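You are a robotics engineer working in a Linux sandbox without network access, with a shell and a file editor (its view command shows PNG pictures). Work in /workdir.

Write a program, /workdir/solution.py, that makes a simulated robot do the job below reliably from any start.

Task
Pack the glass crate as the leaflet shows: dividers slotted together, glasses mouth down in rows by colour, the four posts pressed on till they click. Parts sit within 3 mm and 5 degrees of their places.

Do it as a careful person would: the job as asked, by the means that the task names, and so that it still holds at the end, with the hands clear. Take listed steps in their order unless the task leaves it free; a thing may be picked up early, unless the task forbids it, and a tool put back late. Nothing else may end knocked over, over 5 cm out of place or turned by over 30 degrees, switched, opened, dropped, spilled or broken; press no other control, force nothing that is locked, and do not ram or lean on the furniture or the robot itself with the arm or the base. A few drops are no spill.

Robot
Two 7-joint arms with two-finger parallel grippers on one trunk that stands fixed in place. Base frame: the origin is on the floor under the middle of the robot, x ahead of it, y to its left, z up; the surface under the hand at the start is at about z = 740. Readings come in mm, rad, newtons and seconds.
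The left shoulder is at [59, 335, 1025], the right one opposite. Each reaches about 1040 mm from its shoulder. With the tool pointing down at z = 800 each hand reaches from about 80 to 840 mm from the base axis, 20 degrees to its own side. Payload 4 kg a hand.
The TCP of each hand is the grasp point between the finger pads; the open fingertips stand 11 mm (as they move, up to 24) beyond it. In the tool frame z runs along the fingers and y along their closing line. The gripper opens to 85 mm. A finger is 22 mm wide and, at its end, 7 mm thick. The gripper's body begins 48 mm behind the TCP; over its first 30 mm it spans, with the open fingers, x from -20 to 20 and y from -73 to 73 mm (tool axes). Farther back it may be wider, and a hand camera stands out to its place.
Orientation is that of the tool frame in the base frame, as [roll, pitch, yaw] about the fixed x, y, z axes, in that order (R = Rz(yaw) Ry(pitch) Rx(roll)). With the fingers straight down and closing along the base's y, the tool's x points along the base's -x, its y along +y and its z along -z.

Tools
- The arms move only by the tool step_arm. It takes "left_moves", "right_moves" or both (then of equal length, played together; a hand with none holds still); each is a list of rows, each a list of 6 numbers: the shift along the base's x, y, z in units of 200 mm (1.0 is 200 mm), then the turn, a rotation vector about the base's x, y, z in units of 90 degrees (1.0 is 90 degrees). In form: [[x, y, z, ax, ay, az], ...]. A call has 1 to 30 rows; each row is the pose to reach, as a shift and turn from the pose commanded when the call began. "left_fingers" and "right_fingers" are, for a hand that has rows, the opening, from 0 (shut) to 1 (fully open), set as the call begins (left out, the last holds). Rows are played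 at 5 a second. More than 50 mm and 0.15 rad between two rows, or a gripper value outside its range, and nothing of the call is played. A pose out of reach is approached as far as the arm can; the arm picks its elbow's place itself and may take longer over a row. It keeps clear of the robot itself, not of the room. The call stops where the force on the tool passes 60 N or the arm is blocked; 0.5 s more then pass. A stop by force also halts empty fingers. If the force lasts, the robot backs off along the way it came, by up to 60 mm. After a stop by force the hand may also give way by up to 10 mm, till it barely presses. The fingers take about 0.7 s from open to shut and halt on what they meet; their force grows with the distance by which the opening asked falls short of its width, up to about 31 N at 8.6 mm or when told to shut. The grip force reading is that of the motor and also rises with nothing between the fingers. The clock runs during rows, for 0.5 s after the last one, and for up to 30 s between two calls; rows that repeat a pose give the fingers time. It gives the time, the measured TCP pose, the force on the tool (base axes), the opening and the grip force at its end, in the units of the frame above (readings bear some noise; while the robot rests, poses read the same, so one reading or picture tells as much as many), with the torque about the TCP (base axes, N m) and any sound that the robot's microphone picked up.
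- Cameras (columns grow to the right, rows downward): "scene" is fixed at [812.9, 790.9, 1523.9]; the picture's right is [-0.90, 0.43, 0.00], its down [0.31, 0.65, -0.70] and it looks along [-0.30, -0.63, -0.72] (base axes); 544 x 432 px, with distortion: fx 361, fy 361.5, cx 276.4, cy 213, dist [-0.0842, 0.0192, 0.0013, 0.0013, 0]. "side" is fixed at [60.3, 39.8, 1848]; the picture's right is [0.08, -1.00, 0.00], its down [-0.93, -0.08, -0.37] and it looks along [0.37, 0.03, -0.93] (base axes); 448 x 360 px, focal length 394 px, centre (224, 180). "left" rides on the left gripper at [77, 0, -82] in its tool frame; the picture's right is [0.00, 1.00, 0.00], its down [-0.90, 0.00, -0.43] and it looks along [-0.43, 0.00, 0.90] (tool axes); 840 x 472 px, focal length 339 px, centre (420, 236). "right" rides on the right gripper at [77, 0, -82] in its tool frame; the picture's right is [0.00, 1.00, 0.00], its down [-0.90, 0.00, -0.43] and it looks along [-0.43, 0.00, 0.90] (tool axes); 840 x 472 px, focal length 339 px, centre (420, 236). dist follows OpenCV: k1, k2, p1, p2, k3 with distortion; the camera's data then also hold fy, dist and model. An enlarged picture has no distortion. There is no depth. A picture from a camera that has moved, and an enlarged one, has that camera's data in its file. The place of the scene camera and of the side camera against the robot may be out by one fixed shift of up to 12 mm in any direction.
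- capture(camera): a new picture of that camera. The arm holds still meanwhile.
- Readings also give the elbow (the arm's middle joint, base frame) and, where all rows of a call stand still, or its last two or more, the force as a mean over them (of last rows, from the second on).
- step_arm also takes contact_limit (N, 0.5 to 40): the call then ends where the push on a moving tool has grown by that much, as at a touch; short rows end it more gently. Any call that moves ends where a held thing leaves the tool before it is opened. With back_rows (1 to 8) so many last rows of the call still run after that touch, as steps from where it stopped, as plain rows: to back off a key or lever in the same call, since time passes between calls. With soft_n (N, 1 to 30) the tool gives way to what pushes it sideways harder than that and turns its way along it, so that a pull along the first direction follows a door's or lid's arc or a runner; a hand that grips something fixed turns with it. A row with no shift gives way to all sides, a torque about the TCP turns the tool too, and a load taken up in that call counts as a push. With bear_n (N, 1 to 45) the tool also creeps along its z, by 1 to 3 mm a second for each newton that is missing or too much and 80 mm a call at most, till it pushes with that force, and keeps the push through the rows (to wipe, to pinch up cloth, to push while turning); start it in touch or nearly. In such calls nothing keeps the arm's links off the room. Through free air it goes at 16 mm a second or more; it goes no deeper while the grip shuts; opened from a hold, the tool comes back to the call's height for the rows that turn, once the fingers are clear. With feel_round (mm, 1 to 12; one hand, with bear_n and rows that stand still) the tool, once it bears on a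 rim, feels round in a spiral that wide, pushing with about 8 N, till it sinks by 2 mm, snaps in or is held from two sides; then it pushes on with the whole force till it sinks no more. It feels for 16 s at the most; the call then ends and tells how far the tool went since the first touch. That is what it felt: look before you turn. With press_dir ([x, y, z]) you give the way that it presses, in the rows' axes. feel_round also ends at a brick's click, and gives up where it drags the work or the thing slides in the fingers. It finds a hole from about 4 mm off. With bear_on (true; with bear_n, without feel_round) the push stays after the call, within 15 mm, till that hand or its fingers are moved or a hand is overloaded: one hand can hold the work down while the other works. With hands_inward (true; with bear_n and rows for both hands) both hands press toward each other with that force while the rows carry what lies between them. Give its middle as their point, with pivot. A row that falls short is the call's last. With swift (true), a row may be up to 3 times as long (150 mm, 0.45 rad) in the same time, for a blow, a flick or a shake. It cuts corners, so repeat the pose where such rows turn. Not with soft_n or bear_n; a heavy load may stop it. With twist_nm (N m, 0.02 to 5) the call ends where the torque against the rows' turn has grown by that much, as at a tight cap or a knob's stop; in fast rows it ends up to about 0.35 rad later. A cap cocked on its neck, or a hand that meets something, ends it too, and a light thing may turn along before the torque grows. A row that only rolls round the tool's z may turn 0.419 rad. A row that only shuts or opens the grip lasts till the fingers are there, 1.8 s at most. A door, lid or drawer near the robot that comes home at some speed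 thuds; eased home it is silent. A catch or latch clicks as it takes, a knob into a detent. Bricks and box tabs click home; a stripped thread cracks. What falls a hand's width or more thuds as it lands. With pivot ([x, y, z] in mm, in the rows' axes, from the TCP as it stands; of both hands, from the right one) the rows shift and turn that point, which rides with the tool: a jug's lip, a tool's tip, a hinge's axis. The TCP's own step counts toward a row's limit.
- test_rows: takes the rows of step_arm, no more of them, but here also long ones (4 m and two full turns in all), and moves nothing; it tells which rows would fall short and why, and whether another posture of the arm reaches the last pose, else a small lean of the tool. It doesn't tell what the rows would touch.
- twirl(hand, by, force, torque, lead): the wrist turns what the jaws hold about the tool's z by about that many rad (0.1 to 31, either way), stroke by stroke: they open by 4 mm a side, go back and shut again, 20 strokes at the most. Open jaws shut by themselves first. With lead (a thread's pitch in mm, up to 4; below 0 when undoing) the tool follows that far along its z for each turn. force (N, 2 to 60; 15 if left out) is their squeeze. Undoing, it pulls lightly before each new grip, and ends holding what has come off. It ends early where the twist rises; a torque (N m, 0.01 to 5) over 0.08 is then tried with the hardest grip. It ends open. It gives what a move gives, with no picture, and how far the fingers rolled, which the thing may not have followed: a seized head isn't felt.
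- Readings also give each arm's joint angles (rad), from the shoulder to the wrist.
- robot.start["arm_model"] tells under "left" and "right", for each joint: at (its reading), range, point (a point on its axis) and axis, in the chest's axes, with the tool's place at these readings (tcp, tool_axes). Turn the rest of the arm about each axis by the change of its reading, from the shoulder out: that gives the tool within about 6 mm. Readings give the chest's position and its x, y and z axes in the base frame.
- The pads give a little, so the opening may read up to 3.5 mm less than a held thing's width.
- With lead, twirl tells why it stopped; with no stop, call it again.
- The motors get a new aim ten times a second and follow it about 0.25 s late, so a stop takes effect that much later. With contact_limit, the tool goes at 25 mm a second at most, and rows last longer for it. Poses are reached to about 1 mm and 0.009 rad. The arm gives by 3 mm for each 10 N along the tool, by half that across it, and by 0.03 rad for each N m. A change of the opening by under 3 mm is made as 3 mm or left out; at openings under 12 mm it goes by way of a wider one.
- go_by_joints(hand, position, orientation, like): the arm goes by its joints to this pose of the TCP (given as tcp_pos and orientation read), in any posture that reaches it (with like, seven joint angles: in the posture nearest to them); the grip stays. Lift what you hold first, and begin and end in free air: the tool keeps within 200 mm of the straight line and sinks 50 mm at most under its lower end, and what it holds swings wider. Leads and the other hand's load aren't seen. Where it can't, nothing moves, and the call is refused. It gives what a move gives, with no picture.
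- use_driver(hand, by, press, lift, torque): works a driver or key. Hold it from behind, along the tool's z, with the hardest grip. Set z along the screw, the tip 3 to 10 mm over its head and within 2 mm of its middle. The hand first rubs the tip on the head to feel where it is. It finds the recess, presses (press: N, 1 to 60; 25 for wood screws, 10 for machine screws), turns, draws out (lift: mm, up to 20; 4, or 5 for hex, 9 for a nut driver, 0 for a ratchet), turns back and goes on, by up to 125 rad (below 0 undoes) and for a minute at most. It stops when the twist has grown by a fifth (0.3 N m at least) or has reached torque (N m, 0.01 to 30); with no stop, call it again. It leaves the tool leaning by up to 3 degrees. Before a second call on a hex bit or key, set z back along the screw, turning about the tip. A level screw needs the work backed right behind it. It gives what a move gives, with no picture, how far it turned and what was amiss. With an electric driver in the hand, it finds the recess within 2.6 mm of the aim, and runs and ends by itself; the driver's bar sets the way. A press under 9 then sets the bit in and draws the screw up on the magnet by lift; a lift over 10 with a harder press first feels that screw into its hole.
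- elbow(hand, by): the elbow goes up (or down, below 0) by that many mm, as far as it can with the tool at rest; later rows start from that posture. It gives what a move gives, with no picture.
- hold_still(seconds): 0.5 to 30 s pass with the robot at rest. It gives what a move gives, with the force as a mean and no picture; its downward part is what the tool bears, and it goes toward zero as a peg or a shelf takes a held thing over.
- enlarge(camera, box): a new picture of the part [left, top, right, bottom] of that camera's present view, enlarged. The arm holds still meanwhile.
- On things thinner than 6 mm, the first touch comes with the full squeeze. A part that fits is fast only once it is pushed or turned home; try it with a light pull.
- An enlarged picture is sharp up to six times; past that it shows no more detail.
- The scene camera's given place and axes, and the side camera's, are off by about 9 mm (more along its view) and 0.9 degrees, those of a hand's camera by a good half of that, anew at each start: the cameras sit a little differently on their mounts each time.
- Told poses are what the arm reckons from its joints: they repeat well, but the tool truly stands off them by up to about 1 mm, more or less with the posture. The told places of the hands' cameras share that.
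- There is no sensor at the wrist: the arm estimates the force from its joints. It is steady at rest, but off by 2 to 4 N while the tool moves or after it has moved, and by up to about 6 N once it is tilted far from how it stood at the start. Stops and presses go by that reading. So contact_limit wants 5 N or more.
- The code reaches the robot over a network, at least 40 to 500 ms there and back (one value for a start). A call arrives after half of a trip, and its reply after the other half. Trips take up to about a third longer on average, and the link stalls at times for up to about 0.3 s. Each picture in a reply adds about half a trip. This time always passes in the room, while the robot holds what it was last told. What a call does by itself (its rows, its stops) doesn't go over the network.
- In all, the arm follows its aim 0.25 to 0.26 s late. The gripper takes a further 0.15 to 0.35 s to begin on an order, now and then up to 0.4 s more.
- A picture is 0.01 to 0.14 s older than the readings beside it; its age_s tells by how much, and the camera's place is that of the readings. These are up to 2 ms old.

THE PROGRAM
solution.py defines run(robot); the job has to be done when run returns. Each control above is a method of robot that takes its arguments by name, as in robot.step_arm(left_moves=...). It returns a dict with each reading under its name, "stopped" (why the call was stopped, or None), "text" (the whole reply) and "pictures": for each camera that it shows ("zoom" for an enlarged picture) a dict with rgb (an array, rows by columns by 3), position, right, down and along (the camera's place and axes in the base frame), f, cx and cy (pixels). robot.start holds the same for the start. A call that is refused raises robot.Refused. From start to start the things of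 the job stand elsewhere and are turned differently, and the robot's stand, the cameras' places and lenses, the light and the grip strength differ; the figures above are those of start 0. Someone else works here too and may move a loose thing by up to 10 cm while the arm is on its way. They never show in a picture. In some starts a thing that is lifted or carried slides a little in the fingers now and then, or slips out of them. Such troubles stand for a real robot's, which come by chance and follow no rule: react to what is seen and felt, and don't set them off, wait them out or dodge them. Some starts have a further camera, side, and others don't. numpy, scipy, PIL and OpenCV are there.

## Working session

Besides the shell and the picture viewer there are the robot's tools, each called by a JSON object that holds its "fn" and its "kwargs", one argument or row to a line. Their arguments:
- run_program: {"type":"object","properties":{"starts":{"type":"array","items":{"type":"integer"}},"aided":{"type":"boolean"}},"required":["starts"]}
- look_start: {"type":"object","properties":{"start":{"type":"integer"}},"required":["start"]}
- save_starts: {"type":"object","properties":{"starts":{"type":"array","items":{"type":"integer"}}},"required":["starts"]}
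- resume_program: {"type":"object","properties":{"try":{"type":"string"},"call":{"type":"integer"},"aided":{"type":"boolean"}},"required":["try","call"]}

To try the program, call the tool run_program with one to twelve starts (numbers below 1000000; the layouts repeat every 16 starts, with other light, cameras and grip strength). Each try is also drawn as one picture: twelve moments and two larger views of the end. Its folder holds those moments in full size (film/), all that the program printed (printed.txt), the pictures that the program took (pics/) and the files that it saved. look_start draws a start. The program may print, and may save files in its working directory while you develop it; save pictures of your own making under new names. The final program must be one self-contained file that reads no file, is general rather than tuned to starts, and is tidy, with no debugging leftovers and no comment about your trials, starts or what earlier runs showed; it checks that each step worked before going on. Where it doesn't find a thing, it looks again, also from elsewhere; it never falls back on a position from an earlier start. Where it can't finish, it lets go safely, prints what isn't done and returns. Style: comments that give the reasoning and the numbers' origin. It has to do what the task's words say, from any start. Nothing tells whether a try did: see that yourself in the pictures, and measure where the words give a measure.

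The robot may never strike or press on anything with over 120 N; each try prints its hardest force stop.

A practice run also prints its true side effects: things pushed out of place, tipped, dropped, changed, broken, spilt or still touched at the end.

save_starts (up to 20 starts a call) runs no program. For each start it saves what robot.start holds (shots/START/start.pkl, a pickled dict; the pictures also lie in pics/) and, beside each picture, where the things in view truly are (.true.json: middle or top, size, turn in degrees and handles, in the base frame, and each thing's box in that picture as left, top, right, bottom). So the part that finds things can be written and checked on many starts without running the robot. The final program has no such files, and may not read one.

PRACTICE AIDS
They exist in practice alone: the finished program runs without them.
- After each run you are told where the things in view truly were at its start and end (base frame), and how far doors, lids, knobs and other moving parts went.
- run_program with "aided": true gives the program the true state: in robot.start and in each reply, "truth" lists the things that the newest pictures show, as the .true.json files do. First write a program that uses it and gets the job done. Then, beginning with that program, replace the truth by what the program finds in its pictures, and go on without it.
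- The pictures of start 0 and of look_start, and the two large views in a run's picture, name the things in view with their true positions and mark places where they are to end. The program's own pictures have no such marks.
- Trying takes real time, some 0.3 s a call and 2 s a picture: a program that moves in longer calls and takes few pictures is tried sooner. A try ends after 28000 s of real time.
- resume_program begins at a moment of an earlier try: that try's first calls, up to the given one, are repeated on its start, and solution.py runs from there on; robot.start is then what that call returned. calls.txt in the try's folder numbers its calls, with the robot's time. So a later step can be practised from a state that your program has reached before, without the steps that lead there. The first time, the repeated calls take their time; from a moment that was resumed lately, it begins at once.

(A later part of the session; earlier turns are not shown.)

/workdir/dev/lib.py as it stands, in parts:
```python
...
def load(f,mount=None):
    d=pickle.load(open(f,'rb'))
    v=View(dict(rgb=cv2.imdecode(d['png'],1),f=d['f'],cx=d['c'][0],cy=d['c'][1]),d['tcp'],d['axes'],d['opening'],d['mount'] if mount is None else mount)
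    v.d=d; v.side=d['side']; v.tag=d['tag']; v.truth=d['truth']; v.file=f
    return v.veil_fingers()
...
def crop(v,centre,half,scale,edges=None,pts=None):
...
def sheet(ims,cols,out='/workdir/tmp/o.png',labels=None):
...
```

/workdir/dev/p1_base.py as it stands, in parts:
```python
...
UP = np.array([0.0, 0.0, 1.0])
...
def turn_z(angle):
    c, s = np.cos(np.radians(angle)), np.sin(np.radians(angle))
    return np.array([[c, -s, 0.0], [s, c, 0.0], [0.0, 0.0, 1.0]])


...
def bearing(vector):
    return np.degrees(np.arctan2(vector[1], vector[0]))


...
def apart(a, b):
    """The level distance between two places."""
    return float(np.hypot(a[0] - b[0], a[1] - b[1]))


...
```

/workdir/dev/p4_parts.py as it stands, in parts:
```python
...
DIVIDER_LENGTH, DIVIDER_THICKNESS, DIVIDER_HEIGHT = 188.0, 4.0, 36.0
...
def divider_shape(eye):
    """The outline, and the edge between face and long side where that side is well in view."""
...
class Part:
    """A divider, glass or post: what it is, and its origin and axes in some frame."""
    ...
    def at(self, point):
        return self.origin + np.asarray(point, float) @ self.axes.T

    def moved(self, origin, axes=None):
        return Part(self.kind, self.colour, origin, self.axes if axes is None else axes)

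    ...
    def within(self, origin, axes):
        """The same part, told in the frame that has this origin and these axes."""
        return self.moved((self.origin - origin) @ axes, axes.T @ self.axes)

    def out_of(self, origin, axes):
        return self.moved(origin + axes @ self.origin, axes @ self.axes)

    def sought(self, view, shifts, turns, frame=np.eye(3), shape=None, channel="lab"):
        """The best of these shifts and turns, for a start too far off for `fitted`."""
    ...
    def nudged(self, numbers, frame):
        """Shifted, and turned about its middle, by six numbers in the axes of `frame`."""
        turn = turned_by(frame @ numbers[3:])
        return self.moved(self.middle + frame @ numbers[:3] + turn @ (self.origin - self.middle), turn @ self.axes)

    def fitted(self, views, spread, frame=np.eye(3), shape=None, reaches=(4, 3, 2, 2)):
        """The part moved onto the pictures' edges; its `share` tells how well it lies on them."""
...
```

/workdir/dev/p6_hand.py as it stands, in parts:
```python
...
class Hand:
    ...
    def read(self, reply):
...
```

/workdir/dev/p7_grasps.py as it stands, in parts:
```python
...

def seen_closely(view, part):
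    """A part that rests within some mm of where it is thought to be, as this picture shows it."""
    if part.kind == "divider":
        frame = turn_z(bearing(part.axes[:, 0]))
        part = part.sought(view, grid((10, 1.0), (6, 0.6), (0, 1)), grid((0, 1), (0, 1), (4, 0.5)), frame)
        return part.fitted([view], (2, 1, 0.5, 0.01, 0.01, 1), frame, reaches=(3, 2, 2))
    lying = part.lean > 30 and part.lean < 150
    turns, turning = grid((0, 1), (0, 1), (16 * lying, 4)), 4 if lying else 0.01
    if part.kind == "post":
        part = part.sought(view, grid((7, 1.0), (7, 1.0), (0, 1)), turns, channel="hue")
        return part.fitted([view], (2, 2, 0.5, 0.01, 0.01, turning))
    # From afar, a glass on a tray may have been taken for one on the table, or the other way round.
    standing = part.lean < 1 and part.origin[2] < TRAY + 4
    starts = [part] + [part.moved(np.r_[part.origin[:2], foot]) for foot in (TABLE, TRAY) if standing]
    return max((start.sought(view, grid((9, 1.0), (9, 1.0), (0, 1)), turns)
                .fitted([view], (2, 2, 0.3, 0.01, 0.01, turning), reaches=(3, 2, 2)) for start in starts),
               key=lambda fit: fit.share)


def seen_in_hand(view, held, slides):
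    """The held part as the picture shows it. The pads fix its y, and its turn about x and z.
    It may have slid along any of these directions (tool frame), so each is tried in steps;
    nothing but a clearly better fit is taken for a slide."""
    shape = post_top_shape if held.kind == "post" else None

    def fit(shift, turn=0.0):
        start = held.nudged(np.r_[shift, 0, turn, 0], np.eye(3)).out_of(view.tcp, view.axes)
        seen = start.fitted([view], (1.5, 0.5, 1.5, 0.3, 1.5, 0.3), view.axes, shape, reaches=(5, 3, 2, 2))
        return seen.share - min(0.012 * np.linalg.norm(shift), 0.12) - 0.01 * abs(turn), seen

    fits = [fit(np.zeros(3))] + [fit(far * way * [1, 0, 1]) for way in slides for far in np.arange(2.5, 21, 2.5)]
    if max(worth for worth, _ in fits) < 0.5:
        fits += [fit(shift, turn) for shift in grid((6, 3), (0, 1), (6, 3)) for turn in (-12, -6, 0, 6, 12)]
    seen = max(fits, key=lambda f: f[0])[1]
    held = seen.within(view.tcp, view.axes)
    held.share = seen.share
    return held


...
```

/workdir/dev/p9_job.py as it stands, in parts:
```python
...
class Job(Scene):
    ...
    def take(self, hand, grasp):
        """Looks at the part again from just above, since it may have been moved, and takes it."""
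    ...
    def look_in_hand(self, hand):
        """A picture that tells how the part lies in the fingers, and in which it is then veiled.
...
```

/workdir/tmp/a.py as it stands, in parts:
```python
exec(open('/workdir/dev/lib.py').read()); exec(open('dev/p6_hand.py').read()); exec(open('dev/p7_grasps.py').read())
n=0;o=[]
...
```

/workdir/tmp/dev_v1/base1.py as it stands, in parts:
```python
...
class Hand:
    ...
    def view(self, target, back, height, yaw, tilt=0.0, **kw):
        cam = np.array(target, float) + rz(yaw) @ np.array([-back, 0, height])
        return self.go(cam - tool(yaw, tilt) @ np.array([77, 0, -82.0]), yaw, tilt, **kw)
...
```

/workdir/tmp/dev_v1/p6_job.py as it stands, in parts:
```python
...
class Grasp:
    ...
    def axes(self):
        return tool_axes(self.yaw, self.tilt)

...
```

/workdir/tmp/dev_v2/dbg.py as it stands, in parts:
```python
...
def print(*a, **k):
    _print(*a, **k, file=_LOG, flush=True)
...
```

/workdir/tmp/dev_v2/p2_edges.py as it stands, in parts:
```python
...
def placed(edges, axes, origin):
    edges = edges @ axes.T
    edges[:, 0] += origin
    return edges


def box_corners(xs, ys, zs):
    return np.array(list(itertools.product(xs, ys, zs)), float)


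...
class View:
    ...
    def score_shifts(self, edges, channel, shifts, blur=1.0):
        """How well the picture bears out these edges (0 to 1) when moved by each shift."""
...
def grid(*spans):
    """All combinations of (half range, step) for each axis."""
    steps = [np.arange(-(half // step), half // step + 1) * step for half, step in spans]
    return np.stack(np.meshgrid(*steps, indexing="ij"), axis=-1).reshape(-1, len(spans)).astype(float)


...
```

```bash
cd /workdir && sed -n 183,214p runs/014_start1/log.txt | cut -c1-200; echo; sed -n 66,150p runs/014_start2/log.txt | cut -c1-170
```

```text
      [left 870] heard: thud
DROP red post [281.5 290.8 899.3]
Setback: the red post slipped out of the fingers.
sift post [282. 291.] 4
   found red post [313. 335. 759.] lean 90 z [ 0.93 -0.37  0.  ] 0.93
   found red post [292. 123. 759.] lean 90 z [-0.29 -0.96 -0.  ] 0.92
   found red post [319. 176. 759.] lean 90 z [ 0.19 -0.98 -0.  ] 0.92
   found red post [392. 178. 759.] lean 90 z [-0.95 -0.32  0.  ] 0.92
sift post [450. 350.] 4
chose red post [292. 123. 759.] left pack it yaw 73 lean 35 w 22+10 cost 1.18 [ 1  0 17] t 900.8
   refind [ 0.41  0.56 -0.56] 1.0
   gripped 21.9 [-0.35  0.24  0.82] [ 0.  -0.5 -0.6]
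   place yaw 180 cost 0.19
   held [-0.44  0.04  0.15] tilt 0.3 0.76 w 21.9
   peg [-0.45  0.67  0.  ] 0.94
   aimed [-0.54  0.18 15.69]
      [left 947] left hand out of reach, approached as far as the arm can: row 13 (row 13: the arm would meet the robot's body; short by 4.0 mm and 0.0 rad)
   touched 0.5934708221586789 [-1.4  0.6  0.3]
      [left 948] left hand out of reach, approached as far as the arm can: row 4 (row 4: the arm would meet the robot's body; short by 4.0 mm and 0.0 rad)
   pressed 0.5934708221586789 [-1.6  0.7  0.1]
      [left 950] left hand out of reach, approached as far as the arm can: row 4 (row 4: the arm would meet the robot's body; short by 4.0 mm and 0.0 rad)
   pressed 0.5934708221586789 [-1.7  0.7  0.2]
   lowered [ 0.56 -0.22  0.59] [-1.7  0.7  0.2]
unwinding left [1.609, 0.689, -0.04, 2.248, 1.365, 1.005, -2.906]
      [left 982] heard: snap
   pressed top [ -0.    -0.3  -19.08] [-1.5  0.8 -0.7]
   crate [-0.52  0.5  -0.45  0.45] 0.88
   crate [ 0.24  0.76 -0.03  0.35] 0.93
inspect green glass [-0.3  -0.58  0.66] [([-0.7, 0.2], np.float64(0.72)), ([-0.4, 0.4], np.float64(0.74))]
inspect green glass [-0.35 -2.55  0.69] [([-3.0, 0.1], np.float64(0.88)), ([-2.0, 0.7], np.float64(0.82))]
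inspect green glass [-0.04  0.37  0.17] [([-0.5, -0.1], np.float64(0.79)), ([1.4, 0.2], np.float64(0.71))]
Not packed: orange glass, orange glass, orange glass, blue glass, blue glass, blue glass, red post, red post, red post

   lowered [ 0.11 -0.67  1.21] [-1.5 -0.5  5.9]
   crate [-0.9  -0.14  0.06 -0.  ] 0.85
   check [ 0.64 -0.09 -0.24] 0.2 deg 0.94
chose black divider [669. 369. 765.] left pack it yaw -87 lean 0 w 4+20 cost 0.81 [14.  0. 21.] t 369.5
   refind [-0.22 -0.58 -0.35] 1.0
   gripped 3.9 [0.09 0.39 0.15] [ 0.1 -1.1  1.7]
      [left 385] stopped in row 4 (left hand): the held thing left the tool; the commanded pose is now the measured one
Setback: the black divider slipped out of the fingers.
sift divider [668. 383.] 1
   found black divider [669. 370. 765.] lean 0 x [-0.04  1.    0.  ] 0.94
sift divider [450. 350.] 1
chose black divider [669. 370. 765.] left pack it yaw -88 lean 0 w 4+20 cost 0.81 [14.  0. 21.] t 418.3
   refind [ 0.11 -0.35 -0.38] 1.0
   gripped 3.9 [-0.24  0.16 -0.29] [ 0.2 -2.   1.2]
DROP black divider [633.8 314.7 865.5]
Setback: the black divider slipped out of the fingers.
sift divider [634. 315.] 0
  fallen ['black']
lines 100
sift divider [450. 350.] 0
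  fallen ['black']
lines 34
   found black divider [647. 310. 776.] lean 2 x [ 0.17 -0.98 -0.01] 0.91
chose black divider [647. 310. 776.] left pack it yaw 100 lean 2 w 4+20 cost 0.81 [14.  0. 21.] t 480.5
   refind [ 6.   -9.48 -0.18] 0.84
   gripped 3.9 [0.67 0.51 0.05] [ 0.3 -2.   0. ]
   place yaw 172 cost 0.33
   held [-0.59  0.43  7.67] tilt -0.2 0.75 w 3.9
   crate [ 0.44  0.08 -0.14  0.07] 0.74
   aimed [ 0.52 -0.59 45.83]
   lowered [-0.08 -1.09 21.43] [ 0.6 -0.4  1.6]
The black divider didn't go in.
   place yaw 172 cost 0.45
   held [-0.44  0.25  0.48] tilt -0.4 0.75 w 3.9
   crate [-0.09  0.31  0.09 -0.38] 0.78
   aimed [ 0.74  0.42 44.95]
   lowered [ 0.54 -0.48 20.45] [ 0.8 -1.4  1.8]
The black divider didn't go in.
   place yaw 172 cost 0.54
   held [-0.23 -0.06  0.4 ] tilt -0.4 0.68 w 3.9
   crate [-0.1  -0.3   0.02 -0.1 ] 0.8
   aimed [-0.41  0.26 44.74]
   lowered [-0.51  0.26 19.94] [-1.3 -1.8  1.4]
The black divider didn't go in.
Setback: the black divider wouldn't go in.
   laid [560.1  363.42 765.82] [ 0.64 -0.41 18.69] [-0.2 -0.8  1.1]
sift divider [450. 350.] 1
   found black divider [555. 353. 766.] lean 0 x [-0.05  1.    0.  ] 0.58
chose black divider [555. 353. 766.] left pack it yaw 93 lean 0 w 4+20 cost 0.81 [-14.   0.  21.] t 597.0
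   refind [0.44 9.88 0.33] 0.93
   gripped 3.9 [1.24 0.16 2.58] [ 1.3 -0.8  2.5]
   place yaw 172 cost 0.38
   held [-0.    0.11 -0.36] tilt -0.2 0.94 w 3.9
   crate [-0.09  0.3  -0.   -0.13] 0.74
   aimed [-0.03  0.19 44.21]
   lowered [-0.13 -0.11 19.51] [ 0.2 -1.   1.5]
The black divider didn't go in.
   place yaw 172 cost 0.36
   held [ 0.41 -0.14 -0.74] tilt 0.4 0.69 w 3.9
   crate [ 0.19 -0.37 -0.01 -0.08] 0.74
   aimed [ 0.51  0.35 45.04]
   lowered [-0.09  0.15 20.64] [ 0.  -0.7  1.5]
The black divider didn't go in.
   place yaw 172 cost 0.30
   held [ 0.25 -0.   -0.63] tilt 0.5 0.58 w 3.9
   crate [ 0.03  0.13 -0.01 -0.33] 0.75
   aimed [-0.62  0.11 45.49]
   lowered [ 0.88  0.21 21.29] [0.5 0.2 1.8]
The black divider didn't go in.
Setback: the black divider wouldn't go in.
   laid [555.91 363.23 766.63] [-0.05 -0.22 -1.82] [-0.4  0.1  3.3]
sift divider [450. 350.] 1
   found black divider [556. 374. 766.] lean 0 x [-0.05  1.   -0.  ] 0.81
chose black divider [556. 374. 766.] left pack it yaw -87 lean 0 w 4+20 cost 0.81 [14.  0. 21.] t 719.4
   refind [ 0.52  0.32 -0.5 ] 0.92
   gripped 3.9 [-0.12  0.24  0.23] [1.2 0.4 1.8]
   place yaw 172 cost 0.49
   held [-0.03  0.41  0.12] tilt -0.2 0.97 w 3.9
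   crate [-0.34  0.29 -0.07 -0.1 ] 0.8
   aimed [-0.59 -0.07 45.56]
   lowered [-0.29  0.33 -0.54] [-0.7 -0.3  5.5]
   crate [ 0.47 -1.   -0.02 -0.09] 0.85
   check [ 0.79 -0.07  1.66] 0.0 deg 0.81
sift glass [ 570. -230.] 9
   found green glass [ 610. -389.  773.] lean 0 z [-0. -0.  1.] 0.75
```

```bash
cd /workdir && cat > dev/show.py <<'E'
# show.py run t0 t1 [name] : lists pictures between two times, with truth of things named so
import sys,glob,pickle
r,t0,t1=sys.argv[1],float(sys.argv[2]),float(sys.argv[3]); name=sys.argv[4] if sys.argv[4:] else None
for f in sorted(glob.glob(r+'/w*.pkl')):
    d=pickle.load(open(f,'rb'))
    if t0<=d['time']<=t1: print(f.split('/')[-1],d['side'][0],d['time'],d['tcp'].round(),*[(t['centre'],t['yaw'],t['tilt']) for t in d['truth'] or [] if name and name in t['name']])
E
python3 dev/show.py runs/014_start2 430 790 "black d" | cut -c1-200
```

```text
w047_views_round.pkl l 449.1 [667. 313. 929.] ([651.0, 313.0, 768.0], -80.0, 1) ([534.0, 34.0, 765.0], 172.0, 0)
w048_views_round.pkl l 453.5 [644. 283. 930.] ([651.0, 313.0, 768.0], -80.0, 1) ([534.0, 34.0, 765.0], 172.0, 0)
w049_views_round.pkl l 460.6 [646. 345. 929.] ([651.0, 313.0, 768.0], -80.0, 1) ([534.0, 34.0, 765.0], 172.0, 0)
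w050_survey.pkl l 471.9 [476. 195. 993.] ([651.0, 313.0, 768.0], -80.0, 1) ([534.0, 34.0, 765.0], 172.0, 0)
w051_survey.pkl l 476.2 [ 496.  340. 1006.] ([651.0, 313.0, 768.0], -80.0, 1) ([534.0, 34.0, 765.0], 172.0, 0)
w052_survey.pkl l 480.5 [476. 494. 992.] ([651.0, 313.0, 768.0], -80.0, 1) ([534.0, 34.0, 765.0], 172.0, 0)
w053_take.pkl l 495.3 [646. 297. 852.] ([651.0, 313.0, 768.0], -80.0, 1) ([534.0, 34.0, 765.0], 172.0, 0)
w054_look_in_hand.pkl l 512.7 [589.  90. 866.] ([563.0, 94.0, 830.0], -8.0, 2) ([534.0, 34.0, 765.0], 172.0, 0)
w055_look_in_hand.pkl l 530.1 [590.  91. 873.] ([562.0, 95.0, 844.0], -8.0, 10) ([534.0, 33.0, 765.0], 172.0, 1)
w056_look_in_hand.pkl l 548.9 [591.  91. 875.] ([563.0, 95.0, 845.0], -8.0, 10) ([533.0, 34.0, 765.0], 172.0, 0)
w057_survey.pkl l 588.0 [476. 195. 992.] ([558.0, 351.0, 772.0], 93.0, 8) ([533.0, 34.0, 765.0], 172.0, 0)
w058_survey.pkl l 592.6 [ 496.  340. 1006.] ([558.0, 351.0, 772.0], 93.0, 8) ([533.0, 34.0, 765.0], 172.0, 0)
w059_survey.pkl l 597.0 [476. 495. 993.] ([558.0, 351.0, 772.0], 93.0, 8) ([533.0, 34.0, 765.0], 172.0, 0)
w060_take.pkl l 609.0 [556. 340. 842.] ([558.0, 351.0, 772.0], 93.0, 8) ([533.0, 34.0, 765.0], 172.0, 0)
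w061_look_in_hand.pkl l 626.4 [590.  91. 869.] ([588.0, 91.0, 847.0], 172.0, 2) ([533.0, 34.0, 765.0], 172.0, 0)
w062_look_in_hand.pkl l 646.8 [590.  91. 868.] ([588.0, 91.0, 845.0], 172.0, 10) ([533.0, 34.0, 765.0], 172.0, 0)
w063_look_in_hand.pkl l 667.1 [590.  90. 867.] ([588.0, 91.0, 845.0], 172.0, 9) ([533.0, 34.0, 765.0], 172.0, 0)
w064_survey.pkl l 710.7 [476. 196. 992.] ([556.0, 375.0, 766.0], -87.0, 0) ([533.0, 34.0, 765.0], 172.0, 0)
w065_survey.pkl l 715.0 [ 496.  340. 1006.] ([556.0, 375.0, 766.0], -87.0, 0) ([533.0, 34.0, 765.0], 172.0, 0)
w066_survey.pkl l 719.4 [477. 494. 993.] ([556.0, 375.0, 766.0], -87.0, 0) ([533.0, 34.0, 765.0], 172.0, 0)
w067_take.pkl l 727.1 [555. 388. 843.] ([556.0, 375.0, 766.0], -87.0, 0) ([533.0, 34.0, 765.0], 172.0, 0)
w068_look_in_hand.pkl l 743.5 [591.  91. 867.] ([577.0, 93.0, 840.0], 172.0, 0) ([533.0, 34.0, 765.0], 172.0, 0)
w069_check.pkl l 766.4 [525. -13. 919.] ([542.0, 98.0, 765.0], 172.0, 0) ([533.0, 34.0, 765.0], 172.0, 0)
w070_survey.pkl r 774.3 [ 502.  -86. 1012.] ([542.0, 98.0, 765.0], 172.0, 0) ([533.0, 34.0, 765.0], 172.0, 0)
w071_survey.pkl r 778.9 [ 695. -250. 1018.] ([542.0, 98.0, 765.0], 172.0, 0) ([533.0, 34.0, 765.0], 172.0, 0)
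w072_survey.pkl r 782.2 [ 483. -281. 1019.] ([542.0, 98.0, 765.0], 172.0, 0) ([533.0, 34.0, 765.0], 172.0, 0)
w073_survey.pkl r 786.5 [ 502. -353. 1012.] ([542.0, 98.0, 765.0], 172.0, 0) ([533.0, 34.0, 765.0], 172.0, 0)
```

```bash
cd /workdir && python3 - <<'E'
exec(open('/workdir/dev/lib.py').read())
fs=['runs/014_start2/w053_take.pkl','runs/014_start2/w054_look_in_hand.pkl','runs/014_start2/w060_take.pkl','runs/014_start2/w061_look_in_hand.pkl']+sorted(glob.glob('runs/014_start3/w0*look_in_hand.pkl'))[:2]
ims=[load(f).rgb[:,300:540] for f in fs]
sheet(ims,6)
E
```

```text
(no output)
```

View /workdir/tmp/o.png

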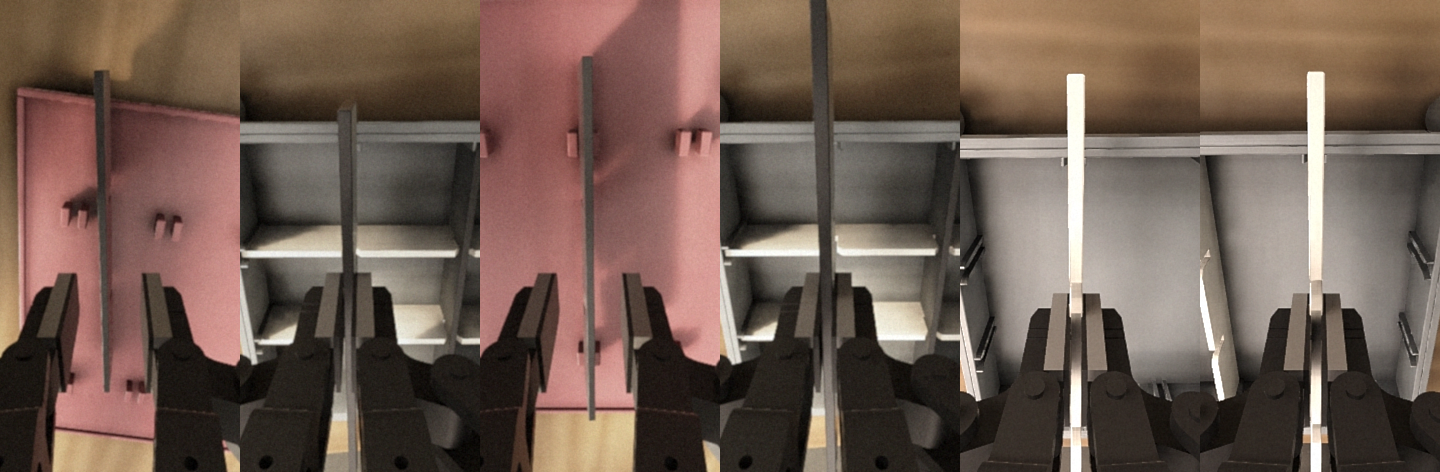

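```bash
cd /workdir && sed -n 163,250p runs/014_start2/log.txt | grep -v "found \(orange\|blue\)" | cut -c1-170; python3 dev/show.py runs/014_start2 1000 1110 "green" | cut -c1-200 | tail -12; python3 - <<'E'
exec(open('/workdir/dev/lib.py').read())
fs=[f for f in sorted(glob.glob('runs/014_start2/w*take.pkl')) if 1040<pickle.load(open(f,'rb'))['time']<1120]
sheet([load(f).rgb[:,120:720] for f in fs],2)
E
```

```text
DROP green glass [446.8 -81.5 900. ]
Setback: the green glass slipped out of the fingers.
unwinding right [0.958, 0.316, 0.386, 2.323, 0.129, -0.079, -0.314]
sift glass [447. -82.] 4
  fallen ['blue', 'green', 'orange']
   found green glass [ 449. -112.  782.] lean 4 z [ 0.   -0.06  1.  ] 0.75
sift glass [ 570. -230.] 9
   found green glass [ 610. -389.  773.] lean 0 z [-0. -0.  1.] 0.77
   found green glass [ 640. -225.  781.] lean 0 z [-0.  0.  1.] 0.57
  fallen ['blue']
chose green glass [ 640. -225.  781.] right pack it yaw -165 lean 10 w 46+18 cost 0.84 [ 0.  0. 42.] t 856.5
   refind [ -0.28 -10.1   -7.89] 0.07
Setback: the green glass isn't where it was.
sift glass [ 640. -225.] 5
   found green glass [ 643. -292.  781.] lean 0 z [-0.  0.  1.] 0.65
   found green glass [ 610. -388.  773.] lean 0 z [0. 0. 1.] 0.65
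  fallen ['blue', 'green', 'orange']
sift glass [ 570. -230.] 9
   found green glass [ 449. -113.  781.] lean 0 z [ 0. -0.  1.] 0.56
  fallen ['blue']
chose green glass [ 449. -113.  781.] right pack it yaw -150 lean 10 w 46+18 cost 0.82 [ 0.  0. 42.] t 896.8
   refind [-0.42 -0.59 -0.01] 0.73
   gripped 46.8 [ 0.04 -0.24 -0.13] [ 0.1 -0.7  0.2]
   place yaw 307 cost 0.57
   held [ 0.49  0.38 -0.74] tilt 0.6 0.56 w 46.8
   crate [-0.11  0.34  0.33  1.69] 0.9
   aimed [ 0.56 -0.16 44.92]
   lowered [1.16 0.14 1.12] [ 0.1 -0.8  3.2]
   crate [ 0.    0.82 -0.01  0.79] 0.85
   check [-0.37  0.6   0.47] 0.8 deg 0.82
chose green glass [ 643. -292.  781.] right pack it yaw -180 lean 10 w 46+18 cost 0.59 [ 0.  0. 42.] t 942.6
   refind [ 0.21 -0.34 -0.1 ] 0.82
   gripped 47.1 [-0.24 -0.24  0.06] [ 0.2 -0.6 -0.2]
DROP green glass [555.4 -82.7 900.7]
Setback: the green glass slipped out of the fingers.
sift glass [555. -83.] 4
  fallen ['blue', 'green', 'orange']
   found green glass [ 593. -187.  772.] lean 97 z [ 0.78 -0.61 -0.12] 0.52
sift glass [ 570. -230.] 7
   found green glass [ 609. -389.  773.] lean 0 z [-0. -0.  1.] 0.76
chose green glass [ 609. -389.  773.] right pack it yaw 180 lean 10 w 46+18 cost 0.59 [ 0.  0. 42.] t 1001.9
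   refind [ 1.09  0.02 -0.06] 0.8
   gripped 46.5 [-0.19 -0.33  0.02] [ 1.3 -1.   0.5]
   place yaw 217 cost 0.28
   held [-0.52 -0.05  6.88] tilt -1.0 0.81 w 44.4
   crate [-0.05 -0.39 -0.02  0.04] 0.81
   aimed [-0.68  0.05 45.31]
   lowered [-0.18  0.65  1.41] [ 0.9 -1.4  4.5]
   crate [ 0.17 -0.16 -0.05  0.77] 0.83
   check [-0.92  0.2   0.35] 0.7 deg 0.81
chose green glass [ 593. -187.  772.] right pass it to the other hand yaw 142 lean 13 w 52+16 cost 31.10 [10  0 14] t 1047.4
   refind [ 0.79  0.73 -0.01] 0.44
Setback: the green glass isn't where it was.
sift glass [ 593. -187.] 4
  fallen ['blue', 'green', 'orange']
   found green glass [ 593. -188.  772.] lean 97 z [ 0.78 -0.61 -0.12] 0.6
sift glass [ 570. -230.] 6
chose green glass [ 593. -188.  772.] right pass it to the other hand yaw -38 lean 13 w 52+16 cost 35.29 [10  0 14] t 1092.6
   refind [0.16 1.08 0.1 ] 0.59
Setback: the fingers met something on their way to the green glass.
sift glass [ 593. -188.] 4
w101_take.pkl r 1010.3 [ 605. -390.  854.] ([482.0, 138.0, 780.0], -93.0, 0) ([610.0, -389.0, 773.0], 170.0, 0) ([593.0, -187.0, 773.0], -139.0, 96)
w102_look_in_hand.pkl r 1028.0 [543. 127. 882.] ([482.0, 138.0, 780.0], -93.0, 0) ([546.0, 129.0, 844.0], -158.0, 0) ([593.0, -187.0, 773.0], -139.0, 96)
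w103_check.pkl r 1047.4 [542. 126. 900.] ([482.0, 138.0, 780.0], -93.0, 0) ([546.0, 129.0, 780.0], -157.0, 0) ([593.0, -187.0, 773.0], -139.0, 96)
w104_take.pkl r 1053.9 [ 573. -172.  834.] ([482.0, 138.0, 780.0], -93.0, 0) ([546.0, 129.0, 780.0], -157.0, 0) ([593.0, -187.0, 773.0], -139.0, 96)
w105_views_round.pkl r 1061.1 [ 624. -179.  929.] ([482.0, 138.0, 780.0], -93.0, 0) ([546.0, 129.0, 780.0], -157.0, 0) ([593.0, -187.0, 773.0], -139.0, 96)
w106_views_round.pkl r 1065.5 [ 612. -214.  929.] ([482.0, 138.0, 780.0], -93.0, 0) ([546.0, 129.0, 780.0], -157.0, 0) ([593.0, -187.0, 773.0], -139.0, 96)
w107_views_round.pkl r 1072.5 [ 596. -154.  930.] ([482.0, 138.0, 780.0], -93.0, 0) ([546.0, 129.0, 780.0], -157.0, 0) ([593.0, -187.0, 773.0], -139.0, 96)
w108_survey.pkl r 1080.2 [ 502.  -88. 1012.] ([482.0, 138.0, 780.0], -93.0, 0) ([546.0, 129.0, 780.0], -157.0, 0) ([593.0, -187.0, 773.0], -139.0, 96)
w109_survey.pkl r 1084.8 [ 696. -250. 1017.] ([482.0, 138.0, 780.0], -93.0, 0) ([546.0, 129.0, 780.0], -157.0, 0) ([593.0, -187.0, 773.0], -139.0, 96)
w110_survey.pkl r 1088.1 [ 483. -280. 1020.] ([482.0, 138.0, 780.0], -93.0, 0) ([546.0, 129.0, 780.0], -157.0, 0) ([593.0, -187.0, 773.0], -139.0, 96)
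w111_survey.pkl r 1092.6 [ 502. -353. 1012.] ([482.0, 138.0, 780.0], -93.0, 0) ([546.0, 129.0, 780.0], -157.0, 0) ([593.0, -187.0, 773.0], -139.0, 96)
w112_take.pkl r 1105.0 [ 573. -173.  834.] ([482.0, 138.0, 780.0], -93.0, 0) ([546.0, 129.0, 780.0], -157.0, 0) ([593.0, -187.0, 773.0], -139.0, 96)
```

View /workdir/tmp/o.png

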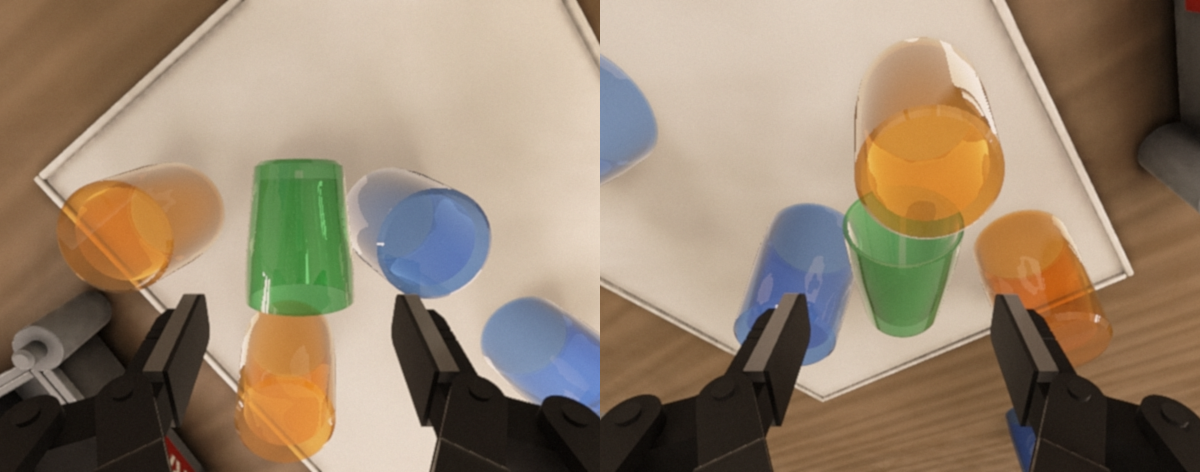

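```bash
cd /workdir && python3 dev/show.py runs/014_start1 600 1010 "crate" | cut -c1-120 | awk '{k=$(NF-4)$(NF-3)$(NF-1)} k!=p{print} {p=k}'; awk '$1>935 && $1<990' runs/014_start1/joints.txt | cut -c1-190
```

```text
w059_views_round.pkl r 603.5 [ 360. -501.  929.] ([413.0, -106.0, 768.0], -91.0, 0)
w066_views_round.pkl r 666.8 [ 444. -228.  929.] ([413.0, -105.0, 768.0], -91.0, 0)
w077_look_in_hand.pkl r 762.7 [ 454. -245.  901.] ([415.0, -103.0, 768.0], -90.0, 0)
936.8 left [288.2   1.2 850.1] yaw 180 [ 1.66  0.73  0.02  2.25  1.38  0.97 -2.95] [  41.    49.  1337.1] [ 0.6  2.7 -2.3] 21.9
938.3 left [289.8   1.7 849.4] yaw 181 [ 1.65  0.73  0.02  2.25  1.39  0.96 -2.94] [  44.    50.8 1338.9] [-1.3  2.3 -3.1] 21.9
940.0 left [289.8   2.  832.9] yaw 180 [ 1.62  0.78 -0.01  2.25  1.42  0.97 -3.01] [  49.   35. 1325.] [-1.4  3.2 -1.7] 21.9
941.7 left [288.3   1.6 834.1] yaw 180 [ 1.64  0.78 -0.01  2.25  1.42  0.98 -3.01] [  46.    33.8 1323. ] [-0.6  1.9 -1. ] 21.9
943.2 left [288.4   1.9 833.3] yaw 181 [ 1.63  0.78 -0.01  2.25  1.42  0.97 -3.  ] [  48.9   36.1 1325.2] [-1.   0.7 -1.6] 21.9
946.7 left [289.5   1.5 818.2] yaw 180 [ 1.62  0.82 -0.02  2.25  1.45  0.97 -3.06] [  50.    21.9 1311. ] [-1.4  0.6  0.3] 21.9
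948.5 left [289.5   1.5 818.2] yaw 180 [ 1.62  0.82 -0.02  2.25  1.45  0.97 -3.06] [  50.    21.9 1311. ] [-1.6  0.7  0.1] 21.9
950.2 left [289.5   1.5 818.2] yaw 180 [ 1.62  0.82 -0.02  2.25  1.45  0.97 -3.06] [  50.    21.9 1311. ] [-1.7  0.7  0.2] 21.9
951.9 left [289.1   1.9 817.2] yaw 180 [ 1.62  0.83 -0.02  2.25  1.45  0.97 -3.06] [  50.1   21.  1309.9] [-1.4  2.1 -0.8] 30.5
953.8 left [288.9   1.8 862.4] yaw 181 [ 1.61  0.69 -0.04  2.25  1.36  1.   -2.91] [  55.    63.  1350.2] [-2.1  1.6 -0.8] 30.5
956.3 left [ 288.8    1.9 1090.9] yaw 181 [ 1.54  0.16 -0.12  1.98  1.01  1.32 -2.1 ] [  68.   263.8 1440. ] [-1.   2.8 -3.4] 30.5
964.0 left [ 460.5  420.1 1090.2] yaw 180 [-0.23  0.23 -0.    1.45  0.    1.46  0.22] [ 154.  357. 1434.] [-0.8  0.4 -2. ] 30.5
967.6 left [308.    0.8 899.5] yaw 127 [ 0.62  0.46 -0.43  1.83  0.24  0.91 -0.23] [ 213.9  228.  1403. ] [-0.2  1.5 -2.5] 0.0
969.3 left [308.4   1.7 871.6] yaw 127 [ 0.62  0.5  -0.41  1.88  0.26  0.81 -0.24] [ 226.   218.  1394.9] [ 1.1  0.9 -2.3] 0.0
970.9 left [309.    0.3 871.9] yaw 127 [ 0.62  0.5  -0.41  1.87  0.26  0.82 -0.24] [ 226.9  216.9 1394. ] [ 1.4  1.9 -2.1] 0.0
972.4 left [308.6   1.8 870.7] yaw 127 [ 0.62  0.5  -0.41  1.88  0.26  0.81 -0.24] [ 227.   218.  1395.1] [ 0.1  0.3 -2.2] 0.0
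976.5 left [308.7   0.9 853.2] yaw 127 [ 0.64  0.54 -0.4   1.9   0.28  0.76 -0.26] [ 234.2  207.9 1388. ] [-0.8  1.4 -0.3] 0.0
981.5 left [308.6   0.8 852.3] yaw 127 [ 0.64  0.54 -0.39  1.9   0.29  0.76 -0.27] [ 234.   206.9 1388.1] [-1.5  0.8 -0.7] 0.0
983.3 left [308.4   1.5 881.6] yaw 127 [ 0.62  0.48 -0.41  1.87  0.25  0.84 -0.24] [ 220.   222.1 1399. ] [-1.4  1.5 -4.1] 0.0
984.5 left [308.2   1.4 900.1] yaw 127 [ 0.61  0.45 -0.43  1.84  0.23  0.89 -0.22] [ 211.9  231.  1404.1] [ 0.1 -0.3 -3.7] 0.0
988.0 left [460.3 420.  949.6] yaw 180 [-0.26  0.34 -0.04  1.77  0.01  1.03  0.22] [ 196.   371.1 1420.9] [ 0.   0.5 -3.1] 0.0
```

```bash
cd /workdir && sed -n 160,181p runs/014_start1/log.txt | cut -c1-150; python3 - <<'E'
p='dev/p7_grasps.py'; s=open(p).read()
s=s.replace('''def seen_closely(view, part):
    """A part that rests within some mm of where it is thought to be, as this picture shows it."""
    if part.kind == "divider":
        frame = turn_z(bearing(part.axes[:, 0]))
        part = part.sought(view, grid((10, 1.0), (6, 0.6), (0, 1)), grid((0, 1), (0, 1), (4, 0.5)), frame)
        return part.fitted([view], (2, 1, 0.5, 0.01, 0.01, 1), frame, reaches=(3, 2, 2))
''','''def by_its_ends(view, divider, shifts):
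    """The divider moved by the shift that suits its ends best. They are few of its edges, so a
    fit hardly minds them. At an end there is an edge across, and the long edges stop."""
    edges = divider_shape((view.eye - divider.origin) @ divider.axes)
    across = np.abs(edges[:, 1, 0]) < 0.5
    scores = -0.004 * np.linalg.norm(shifts, axis=1)
    for way in (-1, 1):
        last = way * edges[:, 0, 0] > DIVIDER_LENGTH / 2 - 20
        for chosen, beyond, weight in ((last & across, 0, 1.5), (last & ~across, 0, 1), (last & ~across, 22, -1)):
            part = placed(edges[chosen], divider.axes, divider.at((way * beyond, 0, 0)))
            scores += weight * view.score_shifts(part, "lab", shifts)
    return divider.moved(divider.origin + shifts[scores.argmax()])


def seen_closely(view, part):
    """A part that rests within some mm of where it is thought to be, as this picture shows it."""
    if part.kind == "divider":
        frame = turn_z(bearing(part.axes[:, 0]))
        part = part.sought(view, grid((0, 1), (10, 0.5), (0, 1)), grid((0, 1), (0, 1), (4, 0.4)), frame)
        part = part.fitted([view], (0.1, 1, 0.1, 0.01, 0.01, 1), frame, reaches=(3, 2))
        lower = part.origin - view.eye
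        lower = frame[:, 1] * (lower @ frame[:, 1]) / -lower[2] - UP           # keeps the long edges where they show
        part = by_its_ends(view, part, grid((25, 0.5), (9, 1.5)) @ np.array([part.axes[:, 0], lower]))
        return part.fitted([view], (1, 1, 0.5, 0.01, 0.01, 1), frame, reaches=(3, 2, 2))
''')
s=s.replace('''    shape = post_top_shape if held.kind == "post" else None

''','''    shape = post_top_shape if held.kind == "post" else None
    if held.kind == "divider":
        divider = held.out_of(view.tcp, view.axes)
        held = by_its_ends(view, divider, grid((20, 0.5)) * divider.axes[:, 0]).within(view.tcp, view.axes)

''')
open(p,'w').write(s)
E
cat > dev/t_ends.py <<'E'
exec(open('/workdir/dev/lib.py').read())
exec(open('/workdir/dev/p6_hand.py').read()+open('/workdir/dev/p7_grasps.py').read())
from multiprocessing import Pool
cv2.setNumThreads(1)
def one(f):
    v=load(f); rng=np.random.default_rng(len(f)+int(v.d['time']))
    T=[t for t in v.truth or [] if 'divider' in t['name'] and apart(t['centre'],v.tcp)<45 and t['tilt']<12]
    if not T: return
    t=min(T,key=lambda t:apart(t['centre'],v.tcp)); inhand=not f.endswith('take.pkl')
    if inhand!=(v.opening<8) or v.opening>30 or apart(t['centre'],v.tcp)>32: return
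    A=turn_z(t['yaw']); true=Part('divider','x',np.array(t['centre'])-18*UP,A); out=[]
    for k in range(5):
        if inhand:
            h=Part('divider','x',v.d['held']['origin'],v.d['held']['axes']); h.origin=h.origin+[rng.uniform(-12,12)*(k>0),0,0]
            s=seen_in_hand(v,h,[-v.axes[2]]); sh=s.share; s=s.out_of(v.tcp,v.axes)
        else:
            s=seen_closely(v,true.nudged(np.array([rng.uniform(-18,18),rng.uniform(-6,6),rng.uniform(-7,7),0,0,rng.uniform(-2,2)])*(k>0),A)); sh=s.share
        out.append(np.r_[(s.middle-true.middle)@A,sh])
    return f,inhand,t['tilt'],np.array(out)
if __name__=='__main__':
    fs=[f for r in sys.argv[1:] for f in sorted(glob.glob(r+'/w*.pkl'))[:75] if f.endswith(('take.pkl','aim.pkl','in_hand.pkl'))]
    with Pool(os.cpu_count()) as P: R=[r for r in P.map(one,fs) if r]
    for ih in(False,True):
        E=np.concatenate([r[3] for r in R if r[1]==ih]); print('inhand',ih,len(E),'mean',E.mean(0),'sd',E.std(0),'min share',E[:,3].min())
        for f,i,tl,o in R:
            if i==ih and (np.abs(o[:,0]).max()>2.5 or np.abs(o[:,1]).max()>2.5 or np.abs(o[:,2]).max()>4): print('  ',f[5:],tl,'x',o[:,0].round(0),'y',o[:,1].round(0),'z',o[:,2].round(0),o[:,3].round(1))
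E
time python3 dev/t_ends.py runs/012_* runs/014_*
```

```text
chose green glass [ 468. -237.  781.] right pass it to the other hand yaw -143 lean 12 w 52+16 cost 3.71 [10  0 14] t 744.9
   refind [-0.6   0.95 -0.11] 0.61
   gripped 53.7 [-0.68 -0.89 -0.86] [-0.3 -0.8 -1. ]
   held [-0.3  -1.09  0.26] tilt 0.8 0.69 w 53.7
   meeting 0.79 [420.15  85.06 955.37] [ 0.    0.87 -0.5 ] [434.53 144.23 967.44] [-0.05 -0.97 -0.23]
   held [ 0.12  0.31 -0.55] tilt -0.7 0.66 w 53.7
   in air [-0.5  -1.78 -0.9 ] 1.7350430938146228 0.87
   gripped 46.7 [0.35 0.21 0.45] [-2.1  1.1 -1.2]
   place yaw 134 cost 0.58
   held [ 0.12 -0.21  0.57] tilt -0.0 0.82 w 46.7
   crate [ 1.29  0.57  1.69 -0.3 ] 0.87
   aimed [ 0.59  0.19 44.85]
   lowered [ 0.69 -0.31  1.05] [-0.8  2.5  2.2]
   crate [ 0.16 -0.09  0.01 -0.54] 0.83
   check [ 0.36 -0.18  0.51] 0.6 deg 0.82
sift post [450. 350.] 4
   found red post [313. 335. 759.] lean 90 z [ 0.93 -0.36  0.  ] 0.94
   found red post [263. 277. 759.] lean 90 z [0.99 0.15 0.  ] 0.92
   found red post [319. 175. 759.] lean 90 z [ 0.18 -0.98 -0.  ] 0.92
   found red post [292. 123. 759.] lean 90 z [-0.3  -0.95 -0.  ] 0.92
chose red post [263. 277. 759.] left pack it yaw -171 lean 35 w 22+10 cost 1.04 [ 1  0 20] t 844.1
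   refind [-1.87 -0.06 -0.64] 1.0
inhand False 355 mean [ 0.06  0.13 -0.45  0.95] sd [0.87 0.46 1.3  0.09] min share 0.5543478260869565
   014_start1/w039_take.pkl 7 x [  3.   3. -12.   3.   3.] y [-0. -0. -0. -0. -0.] z [ 9.  8.  1. 10. 10.] [0.8 0.8 0.9 0.9 0.9]
   014_start2/w060_take.pkl 8 x [0. 0. 0. 0. 0.] y [2. 2. 2. 2. 2.] z [5. 3. 4. 2. 2.] [1.  0.9 0.9 0.9 0.9]
inhand True 335 mean [ 0.55  0.07 -1.89  0.95] sd [1.91 0.41 3.28 0.07] min share 0.6944444444444444
   012_start32/w015_aim.pkl 0 x [-0. -0. -0. -0. -0.] y [-0. -0. -0. -0. -0.] z [-5. -5. -5. -5. -5.] [1. 1. 1. 1. 1.]
   012_start36/w015_aim.pkl 0 x [0. 0. 0. 0. 0.] y [0. 0. 0. 0. 0.] z [-7. -7. -7. -7. -7.] [1. 1. 1. 1. 1.]
   012_start43/w021_aim.pkl 0 x [1. 1. 1. 1. 1.] y [0. 0. 0. 0. 0.] z [-4. -2. -4. -2. -4.] [1.  0.9 1.  0.9 1. ]
   014_start1/w030_look_in_hand.pkl 0 x [6. 6. 0. 0. 6.] y [0. 0. 0. 0. 0.] z [-5. -5. -3. -3. -5.] [0.9 0.9 1.  1.  0.9]
   014_start1/w040_look_in_hand.pkl 0 x [-1. -1. -0.  4.  4.] y [0. 0. 0. 1. 1.] z [-1. -1. -3. -1. -1.] [0.9 0.9 1.  0.9 0.9]
   014_start2/w028_look_in_hand.pkl 0 x [0. 0. 0. 0. 0.] y [0. 0. 0. 0. 0.] z [-5. -5. -5. -5. -5.] [0.9 0.9 0.9 0.9 0.9]
   014_start2/w054_look_in_hand.pkl 2 x [-0. -0.  0. -0. -0.] y [-0. -0. -1. -0. -0.] z [-1. -1.  8. -1. -1.] [0.9 0.9 0.8 0.9 0.9]
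   014_start2/w055_look_in_hand.pkl 10 x [2. 2. 2. 2. 2.] y [-0. -0. -0. -0. -0.] z [-18. -18. -18. -18. -18.] [0.9 0.9 0.9 0.9 0.9]
   014_start2/w056_look_in_hand.pkl 10 x [2. 6. 2. 4. 2.] y [-1. -1. -1. -0. -0.] z [-11.  -9. -11. -20. -20.] [0.9 0.8 0.9 0.9 0.9]
   014_start2/w061_look_in_hand.pkl 2 x [14. 15. 14. 14. 14.] y [0. 0. 0. 0. 0.] z [-7. -7. -7. -7. -7.] [0.9 0.8 0.9 0.9 0.9]
   014_start2/w062_look_in_hand.pkl 10 x [1. 1. 1. 1. 1.] y [-0. -0. -0. -0. -0.] z [-6. -6. -6. -6. -6.] [0.7 0.7 0.7 0.7 0.7]
   014_start2/w063_look_in_hand.pkl 9 x [2. 2. 2. 2. 2.] y [0. 0. 0. 0. 0.] z [-5. -6. -5. -6. -5.] [0.7 0.7 0.7 0.7 0.7]
   014_start3/w027_look_in_hand.pkl 0 x [1. 1. 1. 1. 1.] y [1. 1. 1. 1. 1.] z [-8. -8. -6. -8. -6.] [1.  1.  0.9 1.  1. ]
real	0m26.027s
user	0m43.422s
sys	0m0.753s
```

```bash
cd /workdir && python3 - <<'E'
exec(open('/workdir/dev/lib.py').read())
fs=['runs/014_start1/w030_look_in_hand.pkl','runs/014_start1/w039_take.pkl','runs/014_start1/w040_look_in_hand.pkl','runs/014_start3/w027_look_in_hand.pkl']
ims=[]
for f in fs:
    v=load(f); t=min([t for t in v.truth if 'divider' in t['name']],key=lambda t:apart(t['centre'],v.tcp)); print(t,v.tcp)
    p=Part('divider','x',np.array(t['centre'])-18*UP,turn_z(t['yaw']))
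    ims.append(crop(v,(420,200),(90,200),1.5,pts=p.at(box_corners((-94,94),(-2,2),[36]))))
sheet(ims,4)
E
```

```text
{'name': 'black divider', 'centre': [379.0, -139.0, 840.0], 'size': [188.0, 4.0, 36.0], 'yaw': -91.0, 'tilt': 0, 'foot_top_z': [822.0, 858.0]} [ 379.2 -153.   866. ]
{'name': 'black divider', 'centre': [475.0, 102.0, 769.0], 'size': [188.0, 4.0, 36.0], 'yaw': -72.0, 'tilt': 7, 'foot_top_z': [740.0, 798.0]} [479.4  85.4 844.8]
{'name': 'black divider', 'centre': [445.0, -141.0, 840.0], 'size': [188.0, 4.0, 36.0], 'yaw': -91.0, 'tilt': 0, 'foot_top_z': [821.0, 858.0]} [ 445.1 -154.2  866.4]
{'name': 'black divider', 'centre': [484.0, -26.0, 840.0], 'size': [188.0, 4.0, 36.0], 'yaw': 90.0, 'tilt': 0, 'foot_top_z': [821.0, 858.0]} [483.8 -39.9 865.7]
```

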